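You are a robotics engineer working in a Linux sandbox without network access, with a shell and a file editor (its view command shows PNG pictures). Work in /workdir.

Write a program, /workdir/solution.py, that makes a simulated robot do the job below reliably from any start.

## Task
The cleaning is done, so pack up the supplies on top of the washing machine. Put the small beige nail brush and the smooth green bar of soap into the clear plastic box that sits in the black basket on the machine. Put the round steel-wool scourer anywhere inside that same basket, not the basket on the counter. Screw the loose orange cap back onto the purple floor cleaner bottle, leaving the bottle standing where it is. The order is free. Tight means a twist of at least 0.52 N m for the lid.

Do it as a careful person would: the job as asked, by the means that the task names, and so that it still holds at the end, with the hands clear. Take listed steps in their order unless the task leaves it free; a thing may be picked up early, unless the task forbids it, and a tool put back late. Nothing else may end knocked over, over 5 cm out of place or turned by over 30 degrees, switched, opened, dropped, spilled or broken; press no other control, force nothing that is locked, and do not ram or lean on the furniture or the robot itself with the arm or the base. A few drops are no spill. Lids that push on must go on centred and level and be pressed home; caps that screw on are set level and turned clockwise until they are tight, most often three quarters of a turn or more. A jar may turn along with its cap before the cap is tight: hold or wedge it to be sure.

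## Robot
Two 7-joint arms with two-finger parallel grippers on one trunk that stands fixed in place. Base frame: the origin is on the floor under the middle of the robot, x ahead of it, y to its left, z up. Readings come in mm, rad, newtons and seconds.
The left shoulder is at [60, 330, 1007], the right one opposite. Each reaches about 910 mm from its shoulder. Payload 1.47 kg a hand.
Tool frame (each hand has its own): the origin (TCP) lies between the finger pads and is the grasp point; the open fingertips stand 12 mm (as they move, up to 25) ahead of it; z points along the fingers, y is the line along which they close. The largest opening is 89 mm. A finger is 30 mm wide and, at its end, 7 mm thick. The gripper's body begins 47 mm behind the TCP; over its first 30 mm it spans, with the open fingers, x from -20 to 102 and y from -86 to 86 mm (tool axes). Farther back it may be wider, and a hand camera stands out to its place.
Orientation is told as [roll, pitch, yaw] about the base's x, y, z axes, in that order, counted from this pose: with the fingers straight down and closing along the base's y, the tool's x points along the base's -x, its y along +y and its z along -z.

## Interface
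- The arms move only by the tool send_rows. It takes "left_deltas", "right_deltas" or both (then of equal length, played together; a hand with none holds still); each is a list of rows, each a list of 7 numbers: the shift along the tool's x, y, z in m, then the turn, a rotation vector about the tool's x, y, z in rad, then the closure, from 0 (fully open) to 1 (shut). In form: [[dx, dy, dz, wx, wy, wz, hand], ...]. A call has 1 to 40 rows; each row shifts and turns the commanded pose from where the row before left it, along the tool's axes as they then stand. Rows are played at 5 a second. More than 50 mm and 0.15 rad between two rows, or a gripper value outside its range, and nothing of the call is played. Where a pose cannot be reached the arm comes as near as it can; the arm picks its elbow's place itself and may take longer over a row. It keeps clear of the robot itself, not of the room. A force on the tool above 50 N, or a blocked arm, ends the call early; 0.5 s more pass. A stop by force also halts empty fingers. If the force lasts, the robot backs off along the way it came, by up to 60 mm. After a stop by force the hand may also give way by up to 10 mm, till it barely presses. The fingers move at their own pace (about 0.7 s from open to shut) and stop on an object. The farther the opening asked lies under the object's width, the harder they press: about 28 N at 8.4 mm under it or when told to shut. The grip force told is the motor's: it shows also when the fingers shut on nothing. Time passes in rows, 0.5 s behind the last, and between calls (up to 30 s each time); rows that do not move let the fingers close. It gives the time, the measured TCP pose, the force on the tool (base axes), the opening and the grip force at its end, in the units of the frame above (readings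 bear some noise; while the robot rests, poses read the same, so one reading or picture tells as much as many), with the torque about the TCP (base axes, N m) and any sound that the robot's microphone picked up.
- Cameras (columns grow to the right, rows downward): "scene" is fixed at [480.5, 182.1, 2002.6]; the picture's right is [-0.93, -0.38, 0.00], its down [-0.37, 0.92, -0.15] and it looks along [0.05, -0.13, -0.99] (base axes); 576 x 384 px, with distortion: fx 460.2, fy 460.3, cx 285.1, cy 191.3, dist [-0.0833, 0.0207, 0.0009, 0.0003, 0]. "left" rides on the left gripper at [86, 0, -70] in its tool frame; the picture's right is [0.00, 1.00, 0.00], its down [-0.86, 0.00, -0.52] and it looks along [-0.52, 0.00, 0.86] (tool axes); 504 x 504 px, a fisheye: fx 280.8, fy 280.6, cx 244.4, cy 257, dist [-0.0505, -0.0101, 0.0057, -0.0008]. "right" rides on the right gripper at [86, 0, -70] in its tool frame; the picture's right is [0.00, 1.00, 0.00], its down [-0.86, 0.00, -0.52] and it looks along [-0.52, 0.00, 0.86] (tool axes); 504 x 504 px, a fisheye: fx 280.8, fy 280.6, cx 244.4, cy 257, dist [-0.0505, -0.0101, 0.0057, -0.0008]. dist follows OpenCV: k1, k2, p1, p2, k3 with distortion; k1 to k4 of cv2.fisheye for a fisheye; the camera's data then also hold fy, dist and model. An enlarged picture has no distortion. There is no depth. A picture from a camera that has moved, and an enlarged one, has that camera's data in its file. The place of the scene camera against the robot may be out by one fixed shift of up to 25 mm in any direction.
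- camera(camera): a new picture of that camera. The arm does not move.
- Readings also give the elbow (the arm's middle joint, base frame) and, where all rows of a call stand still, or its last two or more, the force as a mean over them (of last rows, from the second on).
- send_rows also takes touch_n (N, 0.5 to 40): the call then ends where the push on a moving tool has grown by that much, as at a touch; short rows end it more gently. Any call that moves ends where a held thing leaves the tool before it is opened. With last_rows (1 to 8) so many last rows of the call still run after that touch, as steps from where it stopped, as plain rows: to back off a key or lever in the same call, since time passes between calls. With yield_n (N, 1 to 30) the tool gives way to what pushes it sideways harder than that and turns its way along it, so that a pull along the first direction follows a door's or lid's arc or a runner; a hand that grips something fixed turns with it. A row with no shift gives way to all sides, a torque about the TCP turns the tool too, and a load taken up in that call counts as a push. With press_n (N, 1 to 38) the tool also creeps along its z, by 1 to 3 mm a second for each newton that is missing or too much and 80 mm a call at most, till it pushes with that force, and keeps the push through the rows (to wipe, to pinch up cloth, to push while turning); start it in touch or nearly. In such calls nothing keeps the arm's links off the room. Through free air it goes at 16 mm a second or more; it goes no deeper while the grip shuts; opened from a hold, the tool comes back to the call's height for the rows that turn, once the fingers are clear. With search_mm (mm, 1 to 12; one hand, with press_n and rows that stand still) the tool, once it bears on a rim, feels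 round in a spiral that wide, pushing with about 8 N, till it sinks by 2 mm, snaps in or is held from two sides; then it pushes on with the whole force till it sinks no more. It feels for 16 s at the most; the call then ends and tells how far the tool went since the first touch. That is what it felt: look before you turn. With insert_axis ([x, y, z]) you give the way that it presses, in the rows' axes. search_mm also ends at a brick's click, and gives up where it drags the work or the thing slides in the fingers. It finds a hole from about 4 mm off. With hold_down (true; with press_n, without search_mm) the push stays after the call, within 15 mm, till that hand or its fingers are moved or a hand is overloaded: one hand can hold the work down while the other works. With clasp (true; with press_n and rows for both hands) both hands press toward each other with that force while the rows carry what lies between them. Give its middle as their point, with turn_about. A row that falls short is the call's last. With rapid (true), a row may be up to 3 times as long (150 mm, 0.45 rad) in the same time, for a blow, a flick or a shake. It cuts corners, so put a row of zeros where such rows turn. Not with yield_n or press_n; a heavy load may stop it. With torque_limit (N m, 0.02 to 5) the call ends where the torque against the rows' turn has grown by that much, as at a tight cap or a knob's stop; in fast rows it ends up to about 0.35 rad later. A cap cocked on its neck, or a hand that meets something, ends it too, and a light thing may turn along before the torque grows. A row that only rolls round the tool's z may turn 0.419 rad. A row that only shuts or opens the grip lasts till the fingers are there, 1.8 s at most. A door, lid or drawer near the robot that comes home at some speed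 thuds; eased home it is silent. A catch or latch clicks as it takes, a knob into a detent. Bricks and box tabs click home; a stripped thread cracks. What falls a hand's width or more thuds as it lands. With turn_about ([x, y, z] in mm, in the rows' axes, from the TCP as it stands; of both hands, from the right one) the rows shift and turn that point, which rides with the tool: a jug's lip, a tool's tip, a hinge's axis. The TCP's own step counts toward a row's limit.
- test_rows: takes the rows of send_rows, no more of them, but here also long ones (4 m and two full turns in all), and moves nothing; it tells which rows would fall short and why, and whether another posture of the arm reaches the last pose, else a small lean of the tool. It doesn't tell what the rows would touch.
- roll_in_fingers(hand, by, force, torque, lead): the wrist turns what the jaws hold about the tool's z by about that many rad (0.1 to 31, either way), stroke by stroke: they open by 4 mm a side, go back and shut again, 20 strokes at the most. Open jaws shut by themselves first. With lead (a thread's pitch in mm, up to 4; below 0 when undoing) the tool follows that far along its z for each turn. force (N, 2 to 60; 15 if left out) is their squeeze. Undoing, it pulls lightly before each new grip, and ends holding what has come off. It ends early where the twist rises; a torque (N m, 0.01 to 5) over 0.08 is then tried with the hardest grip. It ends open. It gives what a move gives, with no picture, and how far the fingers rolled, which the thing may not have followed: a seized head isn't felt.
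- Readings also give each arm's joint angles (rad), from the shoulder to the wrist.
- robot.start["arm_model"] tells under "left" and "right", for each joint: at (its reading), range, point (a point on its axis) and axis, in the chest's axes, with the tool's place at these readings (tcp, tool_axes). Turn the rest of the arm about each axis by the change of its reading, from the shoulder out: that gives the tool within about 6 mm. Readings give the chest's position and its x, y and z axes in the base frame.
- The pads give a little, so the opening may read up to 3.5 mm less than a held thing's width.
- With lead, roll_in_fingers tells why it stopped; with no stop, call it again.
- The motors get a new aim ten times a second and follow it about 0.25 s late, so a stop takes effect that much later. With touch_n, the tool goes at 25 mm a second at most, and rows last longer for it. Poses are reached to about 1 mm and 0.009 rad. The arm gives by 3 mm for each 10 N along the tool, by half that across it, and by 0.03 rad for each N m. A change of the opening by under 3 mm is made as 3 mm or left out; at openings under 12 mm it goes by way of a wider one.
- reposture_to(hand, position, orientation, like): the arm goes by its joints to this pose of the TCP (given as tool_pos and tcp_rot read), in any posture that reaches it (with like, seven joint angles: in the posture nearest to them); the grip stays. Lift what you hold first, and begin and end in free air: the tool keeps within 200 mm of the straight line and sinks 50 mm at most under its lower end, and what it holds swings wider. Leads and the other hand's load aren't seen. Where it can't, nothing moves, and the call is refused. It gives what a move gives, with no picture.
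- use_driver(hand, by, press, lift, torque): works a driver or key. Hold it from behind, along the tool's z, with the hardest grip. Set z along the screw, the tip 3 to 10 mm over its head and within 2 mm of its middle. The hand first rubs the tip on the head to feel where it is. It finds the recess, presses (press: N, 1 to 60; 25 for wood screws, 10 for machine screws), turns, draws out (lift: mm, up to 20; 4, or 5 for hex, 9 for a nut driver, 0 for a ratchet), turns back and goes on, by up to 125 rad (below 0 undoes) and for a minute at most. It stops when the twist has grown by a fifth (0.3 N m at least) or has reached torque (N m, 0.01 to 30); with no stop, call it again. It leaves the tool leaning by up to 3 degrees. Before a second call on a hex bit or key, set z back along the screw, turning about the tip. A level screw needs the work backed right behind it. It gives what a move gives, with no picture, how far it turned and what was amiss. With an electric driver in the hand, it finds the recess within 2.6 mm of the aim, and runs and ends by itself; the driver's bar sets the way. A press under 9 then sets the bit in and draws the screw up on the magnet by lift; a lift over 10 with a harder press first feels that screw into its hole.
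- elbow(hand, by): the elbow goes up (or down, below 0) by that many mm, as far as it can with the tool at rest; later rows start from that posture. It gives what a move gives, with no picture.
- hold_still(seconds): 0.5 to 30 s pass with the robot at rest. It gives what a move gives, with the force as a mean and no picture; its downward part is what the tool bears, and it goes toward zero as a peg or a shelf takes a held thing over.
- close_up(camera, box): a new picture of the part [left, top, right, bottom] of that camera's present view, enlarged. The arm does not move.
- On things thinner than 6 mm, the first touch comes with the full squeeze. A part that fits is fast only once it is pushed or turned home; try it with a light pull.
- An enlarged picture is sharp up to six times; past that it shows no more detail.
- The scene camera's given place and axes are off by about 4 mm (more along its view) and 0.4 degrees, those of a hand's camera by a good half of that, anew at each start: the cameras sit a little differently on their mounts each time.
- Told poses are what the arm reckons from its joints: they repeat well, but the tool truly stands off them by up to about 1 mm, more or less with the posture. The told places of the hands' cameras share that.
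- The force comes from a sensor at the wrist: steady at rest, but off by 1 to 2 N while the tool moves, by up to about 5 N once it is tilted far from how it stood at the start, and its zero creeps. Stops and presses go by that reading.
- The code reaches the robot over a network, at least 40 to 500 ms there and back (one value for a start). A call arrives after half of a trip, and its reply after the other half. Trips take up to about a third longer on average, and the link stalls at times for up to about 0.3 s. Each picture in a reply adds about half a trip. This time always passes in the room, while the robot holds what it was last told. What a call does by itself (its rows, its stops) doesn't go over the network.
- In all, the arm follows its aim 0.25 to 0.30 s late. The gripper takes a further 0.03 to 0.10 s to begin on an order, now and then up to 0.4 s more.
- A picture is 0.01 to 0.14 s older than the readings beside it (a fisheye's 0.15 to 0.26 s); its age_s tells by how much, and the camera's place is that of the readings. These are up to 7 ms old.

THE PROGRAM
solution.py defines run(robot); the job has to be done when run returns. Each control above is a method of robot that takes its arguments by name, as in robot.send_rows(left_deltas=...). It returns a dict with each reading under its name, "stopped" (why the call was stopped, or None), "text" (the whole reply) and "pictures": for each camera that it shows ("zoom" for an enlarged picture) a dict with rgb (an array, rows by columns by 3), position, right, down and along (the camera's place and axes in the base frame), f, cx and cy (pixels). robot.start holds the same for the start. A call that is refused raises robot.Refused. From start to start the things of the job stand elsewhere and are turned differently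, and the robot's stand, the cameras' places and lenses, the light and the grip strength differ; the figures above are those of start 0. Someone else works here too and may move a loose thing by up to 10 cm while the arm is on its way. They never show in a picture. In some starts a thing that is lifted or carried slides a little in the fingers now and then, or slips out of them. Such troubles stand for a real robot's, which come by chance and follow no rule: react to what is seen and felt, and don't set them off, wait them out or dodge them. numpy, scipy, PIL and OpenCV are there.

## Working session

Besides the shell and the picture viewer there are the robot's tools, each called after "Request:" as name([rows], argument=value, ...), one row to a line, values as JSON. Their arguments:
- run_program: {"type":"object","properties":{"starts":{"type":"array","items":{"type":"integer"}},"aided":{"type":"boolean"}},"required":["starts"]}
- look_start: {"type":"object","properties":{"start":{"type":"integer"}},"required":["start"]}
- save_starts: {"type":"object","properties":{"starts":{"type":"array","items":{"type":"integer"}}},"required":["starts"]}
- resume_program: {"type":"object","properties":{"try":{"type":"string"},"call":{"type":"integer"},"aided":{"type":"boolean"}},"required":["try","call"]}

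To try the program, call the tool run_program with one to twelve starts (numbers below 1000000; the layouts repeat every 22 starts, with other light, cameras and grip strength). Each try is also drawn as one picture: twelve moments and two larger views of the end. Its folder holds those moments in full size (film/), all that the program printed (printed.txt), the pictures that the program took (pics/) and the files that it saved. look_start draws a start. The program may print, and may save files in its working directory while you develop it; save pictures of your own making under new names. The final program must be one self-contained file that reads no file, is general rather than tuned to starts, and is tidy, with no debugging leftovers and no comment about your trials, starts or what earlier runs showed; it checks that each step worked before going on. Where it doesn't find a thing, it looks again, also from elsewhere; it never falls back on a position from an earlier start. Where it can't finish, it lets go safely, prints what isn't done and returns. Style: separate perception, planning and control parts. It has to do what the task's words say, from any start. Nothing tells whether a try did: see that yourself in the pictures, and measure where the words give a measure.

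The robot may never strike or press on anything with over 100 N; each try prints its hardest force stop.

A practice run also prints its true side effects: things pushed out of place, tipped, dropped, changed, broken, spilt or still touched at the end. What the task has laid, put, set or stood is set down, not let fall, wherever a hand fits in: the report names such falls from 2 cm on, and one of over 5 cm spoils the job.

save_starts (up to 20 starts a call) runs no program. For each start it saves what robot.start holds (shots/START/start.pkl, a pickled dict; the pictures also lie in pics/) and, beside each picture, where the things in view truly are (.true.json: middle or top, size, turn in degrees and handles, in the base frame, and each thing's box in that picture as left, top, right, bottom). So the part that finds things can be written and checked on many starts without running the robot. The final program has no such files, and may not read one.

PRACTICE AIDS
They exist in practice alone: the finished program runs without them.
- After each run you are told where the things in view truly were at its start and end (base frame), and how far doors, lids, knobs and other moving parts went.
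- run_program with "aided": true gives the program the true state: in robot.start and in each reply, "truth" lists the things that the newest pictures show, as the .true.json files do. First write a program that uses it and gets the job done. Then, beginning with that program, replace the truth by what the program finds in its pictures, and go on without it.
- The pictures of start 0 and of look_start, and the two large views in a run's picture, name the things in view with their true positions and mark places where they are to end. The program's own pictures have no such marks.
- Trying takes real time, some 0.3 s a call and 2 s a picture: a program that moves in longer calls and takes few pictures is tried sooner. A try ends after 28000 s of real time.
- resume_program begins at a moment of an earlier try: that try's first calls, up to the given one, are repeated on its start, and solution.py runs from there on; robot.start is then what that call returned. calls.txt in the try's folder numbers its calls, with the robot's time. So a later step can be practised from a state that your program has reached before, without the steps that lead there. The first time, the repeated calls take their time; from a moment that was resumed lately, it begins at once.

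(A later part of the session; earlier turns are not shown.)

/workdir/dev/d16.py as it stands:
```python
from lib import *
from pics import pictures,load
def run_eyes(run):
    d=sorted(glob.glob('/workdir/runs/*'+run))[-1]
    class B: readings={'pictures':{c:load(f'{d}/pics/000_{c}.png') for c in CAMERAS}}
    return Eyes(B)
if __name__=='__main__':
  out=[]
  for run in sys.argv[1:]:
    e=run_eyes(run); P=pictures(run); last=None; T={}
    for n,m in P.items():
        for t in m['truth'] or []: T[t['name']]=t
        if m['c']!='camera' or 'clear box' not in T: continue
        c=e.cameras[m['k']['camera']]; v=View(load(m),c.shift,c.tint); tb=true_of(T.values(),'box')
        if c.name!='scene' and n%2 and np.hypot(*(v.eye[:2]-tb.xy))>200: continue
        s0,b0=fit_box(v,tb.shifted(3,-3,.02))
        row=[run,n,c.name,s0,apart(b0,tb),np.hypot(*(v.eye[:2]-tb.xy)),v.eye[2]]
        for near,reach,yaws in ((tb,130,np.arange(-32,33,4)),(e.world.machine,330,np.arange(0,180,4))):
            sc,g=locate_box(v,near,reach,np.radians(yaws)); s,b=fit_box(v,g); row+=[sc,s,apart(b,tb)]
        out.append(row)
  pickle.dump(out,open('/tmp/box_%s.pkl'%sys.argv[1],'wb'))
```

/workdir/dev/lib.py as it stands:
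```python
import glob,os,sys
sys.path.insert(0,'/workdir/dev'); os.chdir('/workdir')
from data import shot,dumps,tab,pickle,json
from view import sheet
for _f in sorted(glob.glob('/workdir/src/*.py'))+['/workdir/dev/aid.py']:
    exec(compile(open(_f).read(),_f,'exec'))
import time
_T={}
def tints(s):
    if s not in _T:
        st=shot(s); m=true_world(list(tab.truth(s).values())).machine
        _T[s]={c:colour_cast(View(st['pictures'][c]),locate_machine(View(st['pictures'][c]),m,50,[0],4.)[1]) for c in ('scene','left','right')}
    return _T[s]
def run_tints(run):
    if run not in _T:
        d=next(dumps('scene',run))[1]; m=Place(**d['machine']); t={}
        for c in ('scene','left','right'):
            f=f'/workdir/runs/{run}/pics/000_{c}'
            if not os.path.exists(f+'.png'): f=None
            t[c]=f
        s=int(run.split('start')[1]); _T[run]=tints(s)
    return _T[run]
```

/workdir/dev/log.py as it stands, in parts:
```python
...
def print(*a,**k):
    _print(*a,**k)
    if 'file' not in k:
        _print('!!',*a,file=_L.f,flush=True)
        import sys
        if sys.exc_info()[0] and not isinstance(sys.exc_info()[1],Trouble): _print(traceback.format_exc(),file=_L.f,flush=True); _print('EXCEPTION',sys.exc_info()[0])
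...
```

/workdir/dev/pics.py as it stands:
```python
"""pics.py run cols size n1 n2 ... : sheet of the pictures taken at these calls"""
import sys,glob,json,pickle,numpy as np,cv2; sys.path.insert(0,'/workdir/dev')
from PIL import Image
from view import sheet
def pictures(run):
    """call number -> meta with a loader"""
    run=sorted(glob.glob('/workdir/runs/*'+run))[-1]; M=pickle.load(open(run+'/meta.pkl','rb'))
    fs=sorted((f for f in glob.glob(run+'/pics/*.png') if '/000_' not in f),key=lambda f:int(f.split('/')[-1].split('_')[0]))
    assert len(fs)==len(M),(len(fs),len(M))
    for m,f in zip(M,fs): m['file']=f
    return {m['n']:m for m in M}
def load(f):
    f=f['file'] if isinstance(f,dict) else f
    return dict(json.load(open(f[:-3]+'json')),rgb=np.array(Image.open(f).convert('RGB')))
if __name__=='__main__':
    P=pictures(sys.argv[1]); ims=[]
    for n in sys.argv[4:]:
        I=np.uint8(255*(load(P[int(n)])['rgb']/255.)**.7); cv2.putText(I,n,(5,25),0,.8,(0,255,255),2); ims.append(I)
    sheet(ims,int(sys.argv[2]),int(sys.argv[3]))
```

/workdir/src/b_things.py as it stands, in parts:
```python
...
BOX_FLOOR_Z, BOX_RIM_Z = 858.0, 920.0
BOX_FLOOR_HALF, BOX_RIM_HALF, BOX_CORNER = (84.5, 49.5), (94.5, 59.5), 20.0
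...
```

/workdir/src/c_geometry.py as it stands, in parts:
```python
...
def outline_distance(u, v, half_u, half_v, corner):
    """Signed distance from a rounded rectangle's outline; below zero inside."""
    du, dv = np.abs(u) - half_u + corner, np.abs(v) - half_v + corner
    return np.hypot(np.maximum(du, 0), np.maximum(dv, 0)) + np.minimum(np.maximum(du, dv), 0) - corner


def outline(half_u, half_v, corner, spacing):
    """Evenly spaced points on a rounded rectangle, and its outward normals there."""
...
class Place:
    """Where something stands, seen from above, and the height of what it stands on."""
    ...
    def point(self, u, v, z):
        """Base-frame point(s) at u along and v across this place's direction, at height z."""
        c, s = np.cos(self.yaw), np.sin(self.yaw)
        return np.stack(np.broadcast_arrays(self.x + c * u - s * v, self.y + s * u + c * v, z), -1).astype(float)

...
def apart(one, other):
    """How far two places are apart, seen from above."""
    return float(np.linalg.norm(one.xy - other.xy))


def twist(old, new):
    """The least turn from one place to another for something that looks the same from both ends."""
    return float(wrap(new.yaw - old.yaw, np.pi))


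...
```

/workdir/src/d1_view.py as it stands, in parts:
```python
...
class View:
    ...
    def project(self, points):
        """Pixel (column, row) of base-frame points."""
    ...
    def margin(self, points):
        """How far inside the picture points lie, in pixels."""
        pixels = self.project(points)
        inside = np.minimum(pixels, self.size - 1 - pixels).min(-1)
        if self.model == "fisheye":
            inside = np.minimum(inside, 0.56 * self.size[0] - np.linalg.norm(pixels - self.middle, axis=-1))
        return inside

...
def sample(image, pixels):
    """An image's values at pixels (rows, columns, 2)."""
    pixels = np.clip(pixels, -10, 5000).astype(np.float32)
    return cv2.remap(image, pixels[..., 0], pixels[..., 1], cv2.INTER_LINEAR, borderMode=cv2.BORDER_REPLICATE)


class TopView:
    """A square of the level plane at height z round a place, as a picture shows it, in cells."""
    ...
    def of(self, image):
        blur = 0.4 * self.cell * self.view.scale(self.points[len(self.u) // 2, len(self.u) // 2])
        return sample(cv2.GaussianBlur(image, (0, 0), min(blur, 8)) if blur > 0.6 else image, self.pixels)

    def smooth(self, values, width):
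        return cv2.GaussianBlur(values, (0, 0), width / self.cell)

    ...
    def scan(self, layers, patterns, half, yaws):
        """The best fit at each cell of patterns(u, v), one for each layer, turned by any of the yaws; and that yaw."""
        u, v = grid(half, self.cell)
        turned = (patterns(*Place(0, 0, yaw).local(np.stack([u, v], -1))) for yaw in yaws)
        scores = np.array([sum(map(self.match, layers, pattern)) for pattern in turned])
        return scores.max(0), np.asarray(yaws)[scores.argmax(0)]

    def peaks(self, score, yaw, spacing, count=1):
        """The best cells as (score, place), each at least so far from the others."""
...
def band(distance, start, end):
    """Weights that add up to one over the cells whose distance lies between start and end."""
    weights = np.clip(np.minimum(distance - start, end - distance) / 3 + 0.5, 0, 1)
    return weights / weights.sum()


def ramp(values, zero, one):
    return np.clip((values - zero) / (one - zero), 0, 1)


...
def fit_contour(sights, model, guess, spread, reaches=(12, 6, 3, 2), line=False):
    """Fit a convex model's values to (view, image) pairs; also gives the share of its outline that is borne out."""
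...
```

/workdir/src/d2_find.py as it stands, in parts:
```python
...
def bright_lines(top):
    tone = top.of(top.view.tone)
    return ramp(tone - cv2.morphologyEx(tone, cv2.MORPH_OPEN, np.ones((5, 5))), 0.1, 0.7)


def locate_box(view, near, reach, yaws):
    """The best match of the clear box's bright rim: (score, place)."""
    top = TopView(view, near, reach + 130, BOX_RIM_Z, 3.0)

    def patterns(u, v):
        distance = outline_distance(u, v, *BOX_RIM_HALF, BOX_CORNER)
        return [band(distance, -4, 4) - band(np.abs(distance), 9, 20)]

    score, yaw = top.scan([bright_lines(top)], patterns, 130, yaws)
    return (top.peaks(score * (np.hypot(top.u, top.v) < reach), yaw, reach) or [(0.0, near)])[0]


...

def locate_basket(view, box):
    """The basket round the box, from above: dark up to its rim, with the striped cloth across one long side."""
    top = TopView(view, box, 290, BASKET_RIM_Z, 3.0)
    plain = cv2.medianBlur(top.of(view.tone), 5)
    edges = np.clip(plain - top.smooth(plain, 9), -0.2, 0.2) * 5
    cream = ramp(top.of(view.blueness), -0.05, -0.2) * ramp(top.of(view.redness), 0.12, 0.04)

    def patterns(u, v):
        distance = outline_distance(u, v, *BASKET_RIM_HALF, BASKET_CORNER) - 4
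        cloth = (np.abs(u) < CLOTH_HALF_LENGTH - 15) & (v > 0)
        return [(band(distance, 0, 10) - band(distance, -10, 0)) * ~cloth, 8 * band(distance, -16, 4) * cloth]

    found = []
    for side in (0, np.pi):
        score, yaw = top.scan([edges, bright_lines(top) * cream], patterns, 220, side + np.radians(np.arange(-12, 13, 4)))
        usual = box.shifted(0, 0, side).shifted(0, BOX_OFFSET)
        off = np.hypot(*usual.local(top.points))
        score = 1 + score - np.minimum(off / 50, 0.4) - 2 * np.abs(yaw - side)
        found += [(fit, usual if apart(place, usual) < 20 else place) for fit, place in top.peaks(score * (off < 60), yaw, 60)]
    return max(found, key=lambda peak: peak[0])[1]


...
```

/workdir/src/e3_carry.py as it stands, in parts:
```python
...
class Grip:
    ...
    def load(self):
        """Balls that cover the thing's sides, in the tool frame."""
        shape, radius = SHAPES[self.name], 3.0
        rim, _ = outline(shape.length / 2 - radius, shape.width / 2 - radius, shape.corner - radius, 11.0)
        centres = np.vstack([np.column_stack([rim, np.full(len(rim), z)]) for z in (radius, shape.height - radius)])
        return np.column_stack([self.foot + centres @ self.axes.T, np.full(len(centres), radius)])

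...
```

View /tmp/m.png

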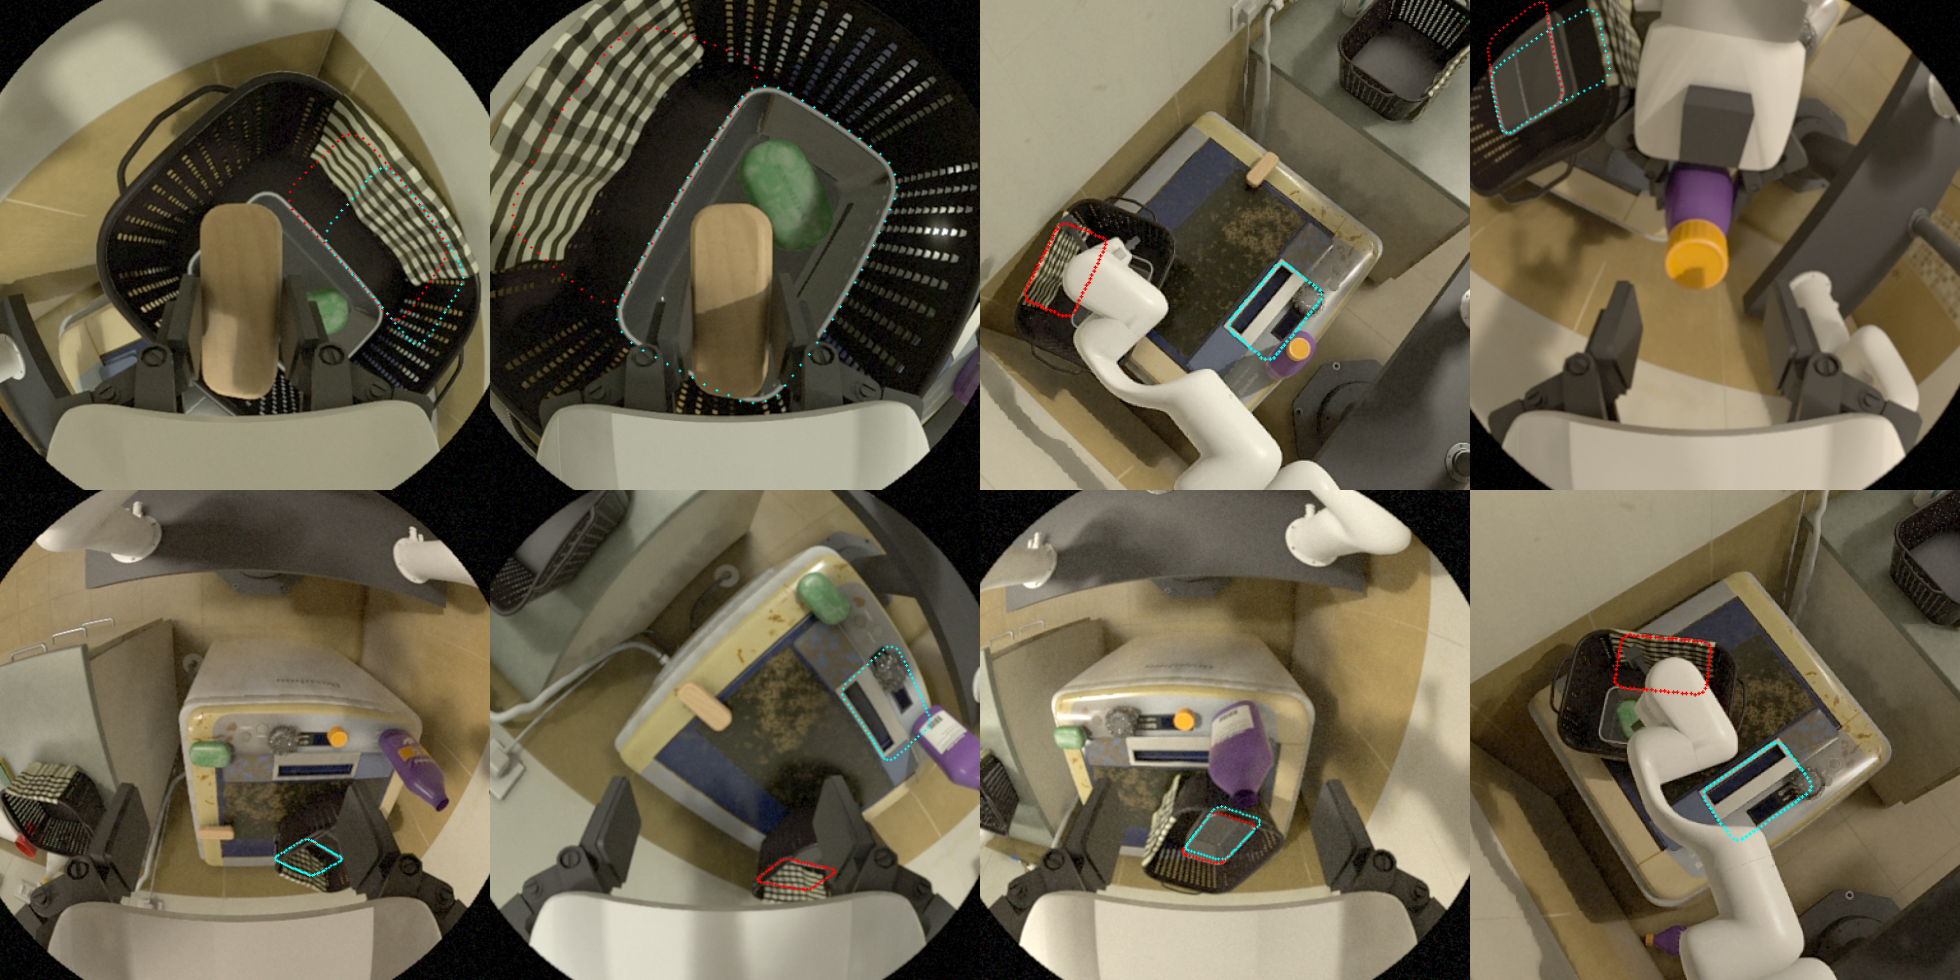

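```bash
cd /workdir && python3 - <<'EOF'
s=open('src/d2_find.py').read()
a=s.index('def locate_box('); b=s.index('def locate_basket(')
s=s[:a]+'''def darkness(top):
    """How dark it is round each cell, from 0 to 1, against the bright parts of the picture."""
    return ramp(top.smooth(top.of(top.view.tone), 7) - np.percentile(top.view.tone, 90), -0.8, -1.3)


def spot_box(view, near, reach, yaws, count):
    """Where a picture has a bright line on black that is shaped like the clear box's rim, best first."""
    top = TopView(view, near, reach + 130, BOX_RIM_Z, 3.0)

    def patterns(u, v):
        distance = outline_distance(u, v, *BOX_RIM_HALF, BOX_CORNER)
        return [band(distance, -4, 4) - band(np.abs(distance), 9, 20)]

    score, yaw = top.scan([bright_lines(top) * darkness(top)], patterns, 130, yaws)
    return [place for _, place in top.peaks(score * (np.hypot(top.u, top.v) < reach), yaw, 40, count)]


def fit_box(view, guess):
    """Where the box stands, near a guess: (share of its rim that shows as a bright line with black round it, place)."""
    rim, normals = outline(*BOX_RIM_HALF, BOX_CORNER, 4.0)
    (x, y, yaw, z), _ = fit_contour([(view, view.tone)], lambda p: Place(*p[:3]).point(*rim.T, p[3]),
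                                    (guess.x, guess.y, guess.yaw, BOX_RIM_Z), (15, 15, 0.2, 1.5), (14, 8, 5, 5), line=True)
    box = Place(x, y, yaw)
    across = box.point(*(rim + np.arange(-12, 25, 1.5)[:, None, None] * normals).transpose(2, 0, 1), z)
    tone = sample(view.tone, view.project(across))
    inner, line, outer = tone[:4].mean(0), tone[6:11].max(0), np.log(np.exp(tone[13:]).mean(0))
    shown = ramp(line - np.maximum(inner, outer), 0.1, 0.35) * ramp(outer - np.percentile(view.tone, 90), -1.1, -1.5)
    return float(np.mean(shown * (view.margin(across[8]) > 2))), box


'''+s[b:]
open('src/d2_find.py','w').write(s)
s=open('dev/d16.py').read()
a=s.index("        for near,reach,yaws in"); b=s.index("        out.append")
s=s[:a]+'''        F=[fit_box(v,g) for g in spot_box(v,e.world.machine,330,np.radians(np.arange(0,180,4)),4)]
        ok=lambda b:apart(b,tb)<20 and abs(twist(b,tb))<.12
        row+=[max([s for s,b in F if ok(b)],default=-1),max([s for s,b in F if not ok(b)],default=0),max([(s,apart(b,tb)) for s,b in F if not ok(b)],default=(0,0))[1],[ok(b) for s,b in F+[(0,tb)]].index(True)]
'''+s[b:]
open('dev/d16.py','w').write(s)
EOF
cat > /tmp/r.py <<'EOF'
import pickle,glob,numpy as np
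np.set_printoptions(precision=2,suppress=True,linewidth=170)
R=[r for f in sorted(glob.glob('/tmp/box_*.pkl')) for r in pickle.load(open(f,'rb'))]
for r in R:
    if r[8]>.25: print(r[0][-3:],r[1],r[2],np.array(r[3:]))
A=np.array([r[3:] for r in R if r[2]!='scene' and r[5]<170]); print('over',np.sort(A[:,0]),np.bincount(A[:,-1].astype(int)))
A=np.array([r[3:] for r in R if r[2]=='scene']); print('scene',np.sort(A[:,0]),np.bincount(A[:,-1].astype(int)))
A=np.array([r[3:] for r in R if r[2]!='scene' and r[5]>=170]); print('far',np.sort(A[:,0])[::3],np.sort(A[A[:,0]>.3,1])[-8:])
EOF
export OMP_NUM_THREADS=1; cd dev; (timeout 560 python3 d16.py 018_start101 018_start102 018_start103 &) ; timeout 560 python3 d16.py 018_start104 018_start105 018_start106; sleep 20; python3 /tmp/r.py
```

```text
101 1 scene [   1.      6.63  332.02 2051.9     1.      0.61  117.81    0.  ]
101 2 right [   0.3     9.08  556.38 1279.      0.31    0.25  117.2     2.  ]
101 8 scene [   1.      6.61  332.02 2051.9     1.      0.49   54.03    0.  ]
101 26 left [   0.      4.24  252.79 1221.9    -1.      0.26  276.15    4.  ]
101 32 right [   0.18    8.59  543.27 1005.3    -1.      0.31   51.26    4.  ]
101 111 scene [   1.      6.61  332.02 2051.9     1.      0.6   118.19    0.  ]
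101 112 right [   0.21   18.55  542.67 1006.3    -1.      0.43   48.35    4.  ]
101 116 scene [   1.      6.6   332.02 2051.9     1.      0.6   117.97    0.  ]
101 118 right [   0.19   17.98  542.67 1006.2    -1.      0.44   47.18    4.  ]
101 120 scene [   1.      6.59  332.02 2051.9     1.      0.59  118.03    0.  ]
101 128 scene [   1.      6.63  332.02 2051.9     1.      0.5    56.92    0.  ]
101 134 left [   0.39   10.87  455.85 1262.8     0.38    0.4   102.46    0.  ]
101 138 right [   0.14    9.43  583.81 1262.7    -1.      0.33  110.79    4.  ]
101 144 scene [   1.      6.61  332.02 2051.9     1.      0.5    56.92    0.  ]
101 146 left [   0.      4.24  335.85 1360.4    -1.      0.33  233.28    4.  ]
101 154 right [  0.07   4.99 539.33 899.1   -1.     0.31  75.55   4.  ]
101 217 scene [   1.      6.6   332.02 2051.9     1.      0.5    57.44    0.  ]
101 218 right [  0.06   4.78 539.69 899.5   -1.     0.31  81.82   4.  ]
101 232 right [  0.08   5.69 530.3  899.3   -1.     0.31  73.94   4.  ]
101 277 scene [   1.      6.61  332.02 2051.9     1.      0.61  117.89    0.  ]
101 278 right [  0.1    4.83 529.99 898.8   -1.     0.32  11.92   4.  ]
101 296 right [   0.14   10.84  564.88 1006.1    -1.      0.5    29.01    4.  ]
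101 342 scene [   1.      6.61  332.02 2051.9     1.      0.62  117.61    0.  ]
101 359 left [   0.71    1.34   67.35 1145.8     0.71    0.44   47.28    0.  ]
101 362 left [   0.56    2.82   71.41 1167.8     0.56    0.44   39.88    0.  ]
101 364 left [   0.69    2.17   72.21 1062.1     0.69    0.43   50.81    0.  ]
101 369 left [   0.89    1.29   71.66 1166.9     0.89    0.5    45.26    0.  ]
101 371 scene [   0.25    6.56  332.02 2051.9     0.25    0.34  117.27    3.  ]
101 379 scene [   1.      6.54  332.02 2051.9     1.      0.51   57.48    0.  ]
101 393 left [   0.54    1.71   62.02 1174.2     0.54    0.4    49.37    0.  ]
101 397 left [   0.59    0.71   99.68 1181.5     0.59    0.48   49.49    0.  ]
101 400 left [   0.64    1.01   22.7  1179.8     0.64    0.41   52.86    0.  ]
101 402 left [   0.81    2.78   20.53 1073.2     0.81    0.54   44.1     0.  ]
101 405 scene [   0.57    5.7   332.02 2051.9     0.57    0.39   45.32    0.  ]
101 429 left [   0.78    1.14   51.31 1150.8     0.78    0.51   49.58    0.  ]
101 431 left [   0.79    1.74   49.4  1049.5     0.79    0.52   49.74    0.  ]
101 436 left [   0.98    1.37   52.34 1150.1     0.98    0.54   46.92    0.  ]
101 438 scene [   0.45    5.67  332.02 2051.9     0.45    0.39   45.47    0.  ]
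102 1 scene [   1.      9.52  210.71 1956.2     1.      0.6   123.97    0.  ]
102 2 right [   0.58    9.34  446.43 1320.9     0.58    0.3   220.32    0.  ]
102 8 scene [   1.      9.46  210.71 1956.2     1.      0.56  124.39    0.  ]
102 29 left [   0.28    2.    138.79 1222.5    -1.      0.27   47.47    4.  ]
102 37 left [   0.28    2.18  138.61 1222.5    -1.      0.27   47.23    4.  ]
102 38 right [   0.16    8.38  424.09 1005.2    -1.      0.35  144.8     4.  ]
102 42 left [   0.28    2.11  138.61 1222.5    -1.      0.27   47.31    4.  ]
102 101 scene [   1.      9.59  210.71 1956.2     1.      0.59  123.99    0.  ]
102 105 left [   0.58    1.84  151.58 1235.7     0.58    0.37   47.22    0.  ]
102 111 left [   0.76    1.55  154.35 1236.4     0.76    0.53   35.2     0.  ]
102 116 right [  0.04   6.52 384.13 899.5   -1.     0.31 164.78   4.  ]
102 118 left [   0.76    0.88  154.11 1236.5     0.76    0.5    42.47    0.  ]
102 123 left [   0.76    0.95  154.23 1236.5     0.76    0.53   41.62    0.  ]
102 130 scene [   1.      9.47  210.71 1956.2     1.      0.65  124.74    0.  ]
102 133 left [   0.76    0.93  154.23 1236.5     0.76    0.53   38.59    0.  ]
102 135 scene [   1.      9.6   210.71 1956.2     1.      0.55  124.13    0.  ]
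102 138 left [   0.76    0.97  154.23 1236.5     0.76    0.52   42.52    0.  ]
102 139 scene [   1.      9.48  210.71 1956.2     1.      0.58  124.24    0.  ]
102 144 left [   0.51    0.23  282.91 1360.2     0.51    0.43   44.57    0.  ]
102 146 right [   0.43    6.34  853.76 1360.6    -1.      0.41  177.37    4.  ]
102 147 scene [   1.      9.46  210.71 1956.2     1.      0.64  124.73    0.  ]
102 152 left [   0.55    2.21  338.84 1263.2     0.55    0.44   48.19    0.  ]
102 161 left [   1.      2.34  137.94 1263.5     1.      0.58   53.97    0.  ]
102 164 scene [   1.      9.52  210.71 1956.2     1.      0.58   47.19    0.  ]
102 166 left [   0.52    0.5   283.2  1360.3     0.52    0.48   47.31    0.  ]
102 168 right [   0.44    6.82  853.58 1360.1    -1.      0.52  177.04    4.  ]
102 170 scene [   1.      9.45  210.71 1956.2     1.      0.58   50.15    0.  ]
102 173 left [   0.8     0.51  142.53 1236.2     0.8     0.51   37.31    0.  ]
102 176 left [   0.74    1.16  158.76 1236.7     0.74    0.5    42.06    0.  ]
102 183 left [   0.74    1.04  158.61 1236.6     0.74    0.52   42.7     0.  ]
102 184 right [  0.2    1.56 390.1  899.3   -1.     0.32 155.98   4.  ]
102 188 scene [   1.      9.64  210.71 1956.2     1.      0.59   48.12    0.  ]
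102 191 left [   0.74    1.06  158.61 1236.6     0.74    0.54   46.89    0.  ]
102 193 scene [   1.      9.43  210.71 1956.2     1.      0.68  124.77    0.  ]
102 196 left [   0.74    1.04  158.61 1236.6     0.74    0.52   42.81    0.  ]
102 197 scene [   1.      9.6   210.71 1956.2     1.      0.53  124.45    0.  ]
102 202 left [   0.52    0.46  281.64 1360.6     0.52    0.49   46.33    0.  ]
102 204 right [   0.43    6.29  854.24 1360.2    -1.      0.41  175.93    4.  ]
102 205 scene [   1.      9.45  210.71 1956.2     1.      0.64  124.68    0.  ]
102 210 left [   0.53    2.25  338.04 1262.9     0.53    0.43   47.51    0.  ]
102 219 left [   1.      2.08  138.56 1263.4     1.      0.61   39.5     0.  ]
102 221 scene [   1.      9.54  210.71 1956.2     1.      0.56   59.79    0.  ]
102 237 left [   0.76    2.46  100.32 1130.5     0.76    0.38   50.86    0.  ]
102 239 left [   0.63    3.18   90.64 1023.1    -1.      0.42  263.93    4.  ]
102 244 left [   0.97    2.28  100.02 1130.2     0.97    0.47   50.48    0.  ]
102 246 scene [   0.34   11.03  210.71 1956.2     0.34    0.31   47.55    0.  ]
102 263 right [   0.69    4.37   53.16 1169.2     0.69    0.41   47.89    0.  ]
102 265 right [   0.7     4.46   77.5  1062.1     0.7     0.43   47.91    0.  ]
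102 270 right [   0.91    3.72   54.52 1168.5     0.91    0.58   39.68    0.  ]
102 272 scene [   0.48    9.97  210.71 1956.2     0.48    0.39  130.19    0.  ]
102 291 left [   0.83    2.44   61.72 1171.9     0.83    0.5    47.26    0.  ]
102 293 left [   0.77    3.26   62.26 1066.6     0.77    0.3   181.15    0.  ]
102 298 left [   0.97    2.48   61.11 1172.      0.97    0.56   48.58    0.  ]
103 1 scene [   1.      7.09  201.76 2018.3     1.      0.53   55.88    0.  ]
103 8 scene [   1.      7.14  201.76 2018.3     1.      0.55   55.7     0.  ]
103 39 left [   0.      4.24  196.73 1222.     -1.      0.28  157.26    4.  ]
103 149 scene [   1.      7.24  201.76 2018.3     1.      0.53   56.31    0.  ]
103 159 scene [   1.      7.25  201.76 2018.3     1.      0.51   56.6     0.  ]
103 166 scene [   1.      7.21  201.76 2018.3     1.      0.53   56.7     0.  ]
103 168 right [   0.26   16.66  897.21 1360.4    -1.      0.34  275.76    4.  ]
103 176 right [  0.04   3.63 335.8  899.1   -1.     0.3  193.05   4.  ]
103 310 scene [   1.      7.2   201.76 2018.3     1.      0.54   55.88    0.  ]
103 316 left [   0.18    3.48  214.13 1236.2     0.18    0.26   74.27    1.  ]
103 324 right [  0.11   4.15 338.94 899.8   -1.     0.31 140.4    4.  ]
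103 328 scene [   1.      7.3   201.76 2018.3     1.      0.52   55.99    0.  ]
103 330 right [  0.11   2.94 338.94 899.8   -1.     0.31 190.36   4.  ]
103 334 scene [   1.      7.16  201.76 2018.3     1.      0.53   56.08    0.  ]
103 336 right [  0.11   3.52 338.94 899.8   -1.     0.32 190.91   4.  ]
103 338 scene [   1.      7.19  201.76 2018.3     1.      0.54   56.05    0.  ]
103 342 left [   0.07    3.31  342.39 1360.3    -1.      0.34  232.41    4.  ]
103 346 scene [   1.      7.21  201.76 2018.3     1.      0.52   56.29    0.  ]
103 352 left [   0.99    1.42  218.4  1262.5     0.99    0.59   34.39    0.  ]
103 356 right [   0.98    5.69  345.35 1263.2     0.98    0.56   51.1     0.  ]
103 360 left [   1.      3.37  229.06 1262.8     1.      0.54   45.48    0.  ]
103 364 scene [   1.      7.25  201.76 2018.3     1.      0.54   55.5     0.  ]
103 366 left [   0.07    2.81  342.79 1360.1    -1.      0.32  232.46    4.  ]
103 371 scene [   1.      7.16  201.76 2018.3     1.      0.53   55.57    0.  ]
103 382 right [   0.38    8.37  409.66 1070.3    -1.      0.31  230.5     4.  ]
103 458 scene [   1.      7.23  201.76 2018.3     1.      0.53   56.34    0.  ]
103 477 left [   0.69    0.93   67.81 1144.9     0.69    0.49  100.38    0.  ]
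103 480 left [   0.49    1.1    76.72 1153.5     0.49    0.28  178.48    0.  ]
103 482 left [   0.63    0.75   75.07 1048.3     0.63    0.39  156.05    0.  ]
103 487 left [   0.82    0.68   75.52 1155.      0.82    0.55   45.57    0.  ]
103 505 scene [   1.      7.28  201.76 2018.3     1.      0.59   57.02    0.  ]
103 521 left [   0.73    1.65   40.79 1163.9     0.73    0.49   50.4     0.  ]
103 523 left [   0.75    1.38   39.16 1061.8     0.75    0.48   50.61    0.  ]
103 528 left [   0.92    1.5    41.14 1164.1     0.92    0.5    50.1     0.  ]
103 530 scene [   0.53   11.11  201.76 2018.3     0.53    0.4    49.62    0.  ]
103 546 left [   0.86    1.93   33.32 1177.4     0.86    0.45   51.7     0.  ]
103 548 left [   0.74    1.62   63.13 1066.2     0.74    0.52   47.64    0.  ]
103 553 left [   1.      2.03   33.43 1177.6     1.      0.62   31.33    0.  ]
104 1 scene [   1.     10.46  343.95 2000.      1.      0.53   50.76    0.  ]
104 2 right [   0.32   11.19  609.68 1360.5    -1.      0.32  140.27    4.  ]
104 9 scene [   1.     10.25  343.95 2000.      1.      0.52   50.97    0.  ]
104 18 left [  0.05  12.69 351.08 986.4   -1.     0.29 320.53   4.  ]
104 36 right [  0.05   2.92 512.05 960.9   -1.     0.3   28.22   4.  ]
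104 40 left [   0.55    4.51  303.03 1222.2     0.55    0.25  183.56    0.  ]
104 151 scene [   1.     10.31  343.95 2000.      1.      0.53   50.86    0.  ]
104 154 left [   0.85    3.88  310.01 1234.5     0.85    0.69   30.23    1.  ]
104 229 scene [   1.     10.41  343.95 2000.      1.      0.52   50.91    0.  ]
104 234 scene [   1.     10.38  343.95 2000.      1.      0.52   50.92    0.  ]
104 236 right [  0.     4.24 239.69 960.3   -1.     0.29 250.75   4.  ]
104 238 scene [   1.     10.29  343.95 2000.      1.      0.53   50.88    0.  ]
104 242 left [   0.      4.24  399.36 1359.7    -1.      0.25  231.23    4.  ]
104 244 right [   0.      8.35  924.15 1359.7    -1.      0.3   339.24    4.  ]
104 245 scene [   1.     10.29  343.95 2000.      1.      0.53   50.78    0.  ]
104 254 scene [   1.     10.47  343.95 2000.      1.      0.52   50.82    0.  ]
104 256 left [   0.      4.24  399.33 1360.7    -1.      0.26  230.81    4.  ]
104 270 left [   0.55    6.35  269.2  1236.5     0.55    0.51   47.2     1.  ]
104 357 scene [   1.     10.45  343.95 2000.      1.      0.53   51.07    0.  ]
104 360 left [   0.53    6.01  267.74 1231.5     0.53    0.5    46.94    0.  ]
104 368 left [   0.29    4.87  226.19 1236.4     0.29    0.29   48.89    1.  ]
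104 370 scene [   1.     10.26  343.95 2000.      1.      0.53   50.67    0.  ]
104 382 right [  0.12   9.99 351.09 899.6   -1.     0.31 192.55   4.  ]
104 473 scene [   1.     10.46  343.95 2000.      1.      0.53   50.9     0.  ]
104 492 scene [   1.     10.47  343.95 2000.      1.      0.4    57.65    0.  ]
104 508 left [   0.69    2.34   54.24 1160.8     0.69    0.48  104.72    0.  ]
104 510 left [   0.78    1.51   37.91 1058.1     0.78    0.48   25.46    0.  ]
104 515 left [   0.96    2.75   53.63 1161.6     0.96    0.51   32.95    0.  ]
104 517 scene [   0.51   12.06  342.96 2000.      0.51    0.32  107.43    0.  ]
104 532 right [   0.      4.24  259.37 1060.1    -1.      0.26  220.33    4.  ]
104 544 left [   0.11   10.11  321.23 1088.3    -1.      0.29  210.35    4.  ]
104 555 left [   0.69    1.35   49.62 1168.      0.69    0.5    48.82    0.  ]
104 557 left [   0.65    2.22   80.99 1055.4     0.65    0.46   47.23    0.  ]
104 562 left [   0.89    2.84   49.75 1168.7     0.89    0.51   41.48    0.  ]
104 580 left [   0.86    2.68   50.01 1189.3     0.86    0.46   46.62    0.  ]
104 582 left [   0.77    2.12   51.67 1078.1     0.77    0.52   39.31    0.  ]
104 587 left [   1.      2.61   50.41 1189.2     1.      0.56   42.2     0.  ]
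105 1 scene [   1.      8.08  391.52 1986.      1.      0.57   39.98    0.  ]
105 2 left [   0.82    6.77  549.2  1334.2     0.82    0.7    27.99    1.  ]
105 10 right [   0.36   10.86  612.89 1378.     -1.      0.31  211.12    4.  ]
105 12 scene [   1.      8.07  391.52 1986.      1.      0.46   49.96    0.  ]
105 112 scene [   1.      8.02  391.52 1986.      1.      0.52   56.81    0.  ]
105 120 left [   0.58    4.33  266.87 1236.      0.58    0.54   59.17    0.  ]
105 130 right [   0.12    5.95  317.87 1045.1    -1.      0.26  186.62    4.  ]
105 134 left [   0.59    4.67  263.51 1236.      0.59    0.54   47.26    0.  ]
105 264 scene [   1.      8.02  391.52 1986.      1.      0.53   56.98    0.  ]
105 274 left [   0.34    3.51  236.21 1235.9     0.34    0.33   42.45    1.  ]
105 280 right [  0.14   6.87 388.94 941.1   -1.     0.32  75.53   4.  ]
105 282 left [   0.34    3.9   236.56 1236.5     0.33    0.31   53.39    1.  ]
105 417 scene [   1.      8.07  391.52 1986.      1.      0.53   56.77    0.  ]
105 418 right [  0.12   9.14 389.04 942.1   -1.     0.31 135.37   4.  ]
105 420 left [   0.35    4.05  231.83 1235.7     0.35    0.34   53.6     1.  ]
105 422 scene [   1.      8.06  391.52 1986.      1.      0.53   56.58    0.  ]
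105 424 right [  0.14   6.79 389.04 942.1   -1.     0.31 134.78   4.  ]
105 426 scene [   1.      8.02  391.52 1986.      1.      0.56   62.95    0.  ]
105 432 left [   0.      4.24  398.84 1360.6    -1.      0.28  278.78    4.  ]
105 436 scene [   1.      7.98  391.52 1986.      1.      0.58   57.16    0.  ]
105 438 right [   0.23   12.51  559.47 1262.7    -1.      0.43  129.07    4.  ]
105 444 scene [   1.      8.02  391.52 1986.      1.      0.6    57.05    0.  ]
105 446 left [   0.      4.24  401.32 1359.9    -1.      0.26  277.46    4.  ]
105 454 right [  0.15   4.25 413.65 918.6   -1.     0.41 191.32   4.  ]
105 456 left [   0.31    4.33  257.17 1236.2     0.3     0.29   55.58    2.  ]
105 578 scene [   1.      8.03  391.52 1986.      1.      0.59   57.11    0.  ]
105 595 left [   0.66    1.59   42.57 1158.8     0.66    0.42   49.73    0.  ]
105 598 left [   0.5     3.25   28.86 1164.1     0.5     0.41   46.19    0.  ]
105 600 left [   0.56    1.71   40.04 1059.1     0.56    0.35  101.37    0.  ]
105 605 left [   0.87    2.62   28.73 1164.7     0.87    0.52   47.05    0.  ]
105 607 scene [   0.36   10.87  391.52 1986.      0.36    0.27   56.9     0.  ]
105 624 right [   0.69    2.39   41.91 1174.9     0.69    0.44   98.69    0.  ]
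105 626 right [   0.79    1.38   37.97 1068.      0.79    0.33   49.37    0.  ]
105 631 right [   0.86    2.3    42.28 1173.7     0.86    0.5    34.04    0.  ]
105 633 scene [   0.67    9.52  391.52 1986.      0.66    0.47   57.32    0.  ]
105 652 left [   0.71    1.62   29.01 1198.1     0.72    0.57   47.23    0.  ]
105 654 left [   0.7     1.58   50.53 1090.3     0.7     0.42  198.79    0.  ]
105 659 left [   0.9     2.68   27.32 1197.4     0.9     0.56   47.53    0.  ]
106 1 scene [   1.      5.58  382.01 1984.2     1.      0.63   71.59    0.  ]
106 2 left [   0.6     0.15  539.87 1301.3     0.6     0.35  217.79    3.  ]
106 10 right [   0.36   11.19  639.16 1335.3     0.37    0.5   111.28    2.  ]
106 12 scene [   1.      5.65  382.01 1984.2     1.      0.6    71.69    0.  ]
106 42 left [   0.32    1.46  207.69 1236.8     0.32    0.32  190.54    0.  ]
106 152 scene [   1.      5.6   382.01 1984.2     1.      0.61   71.61    0.  ]
106 157 scene [   1.      5.6   382.01 1984.2     1.      0.6    71.67    0.  ]
106 160 left [   0.3     1.36  211.48 1235.8     0.3     0.3    50.76    0.  ]
106 161 scene [   1.      5.63  382.01 1984.2     1.      0.61   71.69    0.  ]
106 168 scene [   1.      5.68  382.01 1984.2     1.      0.6    71.87    0.  ]
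106 170 right [   0.43    9.4   560.61 1262.4     0.43    0.36  203.35    0.  ]
106 178 scene [   1.      5.59  382.01 1984.2     1.      0.61   71.64    0.  ]
106 184 scene [   1.      5.61  382.01 1984.2     1.      0.6    71.73    0.  ]
106 327 scene [   1.      5.68  382.01 1984.2     1.      0.61   71.87    0.  ]
106 332 scene [   1.      5.65  382.01 1984.2     1.      0.6    71.67    0.  ]
106 336 scene [   1.      5.69  382.01 1984.2     1.      0.6    71.79    0.  ]
106 345 scene [   1.      5.64  382.01 1984.2     1.      0.6    71.91    0.  ]
106 350 left [   0.25    0.32  446.15 1263.4    -1.      0.35   55.4     4.  ]
106 355 scene [   1.      5.68  382.01 1984.2     1.      0.62   71.66    0.  ]
106 362 scene [   1.      5.59  382.01 1984.2     1.      0.61   71.64    0.  ]
106 473 scene [   1.      5.64  382.01 1984.2     1.      0.6    71.69    0.  ]
106 478 left [   0.      4.24  487.67 1066.6    -1.      0.31  212.28    4.  ]
106 490 left [   0.75    4.47   46.34 1150.3     0.75    0.48   45.54    0.  ]
106 493 left [   0.6     3.26   42.17 1160.6     0.6     0.36  119.85    0.  ]
106 495 left [   0.66    4.34   75.81 1053.      0.66    0.36  154.86    0.  ]
106 500 left [   0.89    3.46   42.07 1160.1     0.89    0.53   31.58    0.  ]
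106 502 scene [   0.24    4.04  382.01 1984.2     0.25    0.41  111.61    2.  ]
106 530 left [   0.24    3.82  361.72 1075.3    -1.      0.35  185.27    4.  ]
106 538 left [   0.62    0.68  330.91 1156.6     0.62    0.46   50.76    0.  ]
106 550 left [   0.79    5.11   21.2  1158.2     0.79    0.31  121.25    0.  ]
106 552 left [   0.73    4.36   49.54 1047.1     0.73    0.48   45.27    0.  ]
106 557 left [   1.      3.87   20.64 1157.6     1.      0.58   32.23    0.  ]
106 559 scene [   0.4     8.36  382.01 1984.2     0.4     0.31   44.7     0.  ]
106 562 left [   0.05   13.49  316.91 1078.2    -1.      0.32  188.88    4.  ]
106 576 left [   0.77    3.59   30.83 1192.4     0.77    0.46   46.01    0.  ]
106 578 left [   0.71    3.97   65.68 1082.5     0.71    0.45   46.27    0.  ]
106 583 left [   0.91    3.36   31.65 1193.1     0.91    0.6    28.27    0.  ]
over [0.28 0.28 0.28 0.4  0.49 0.5  0.54 0.56 0.56 0.58 0.59 0.6  0.63 0.63 0.64 0.65 0.66 0.66 0.69 0.69 0.69 0.69 0.69 0.69 0.7  0.7  0.71 0.71 0.71 0.73 0.73 0.74 0.74
 0.74 0.74 0.74 0.75 0.75 0.76 0.76 0.76 0.76 0.76 0.76 0.77 0.77 0.77 0.78 0.78 0.79 0.79 0.79 0.8  0.81 0.82 0.83 0.86 0.86 0.86 0.87 0.89 0.89 0.89 0.9  0.91 0.91
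 0.92 0.96 0.97 0.97 0.98 1.   1.   1.   1.   1.  ] [71  1  0  0  4]
scene [0.18 0.24 0.25 0.3  0.34 0.36 0.4  0.45 0.48 0.51 0.53 0.57 0.67 1.   1.   1.   1.   1.   1.   1.   1.   1.   1.   1.   1.   1.   1.   1.   1.   1.   1.   1.   1.
 1.   1.   1.   1.   1.   1.   1.   1.   1.   1.   1.   1.   1.   1.   1.   1.   1.   1.   1.   1.   1.   1.   1.   1.   1.   1.   1.   1.   1.   1.   1.   1.   1.
 1.   1.   1.   1.   1.   1.   1.   1.   1.   1.   1.   1.   1.   1.   1.   1.   1.   1.   1.   1.   1.   1.   1.  ] [86  0  1  1  1]
far [0.   0.   0.   0.   0.   0.   0.   0.   0.   0.   0.   0.   0.   0.   0.   0.   0.04 0.05 0.07 0.07 0.08 0.1  0.11 0.12 0.12 0.14 0.14 0.17 0.18 0.2  0.23 0.23 0.26
 0.29 0.31 0.32 0.35 0.38 0.43 0.49 0.52 0.55 0.58 0.6  0.85 1.  ] [ 8.37  9.08  9.34  9.4  10.86 10.87 11.19 11.19]
```

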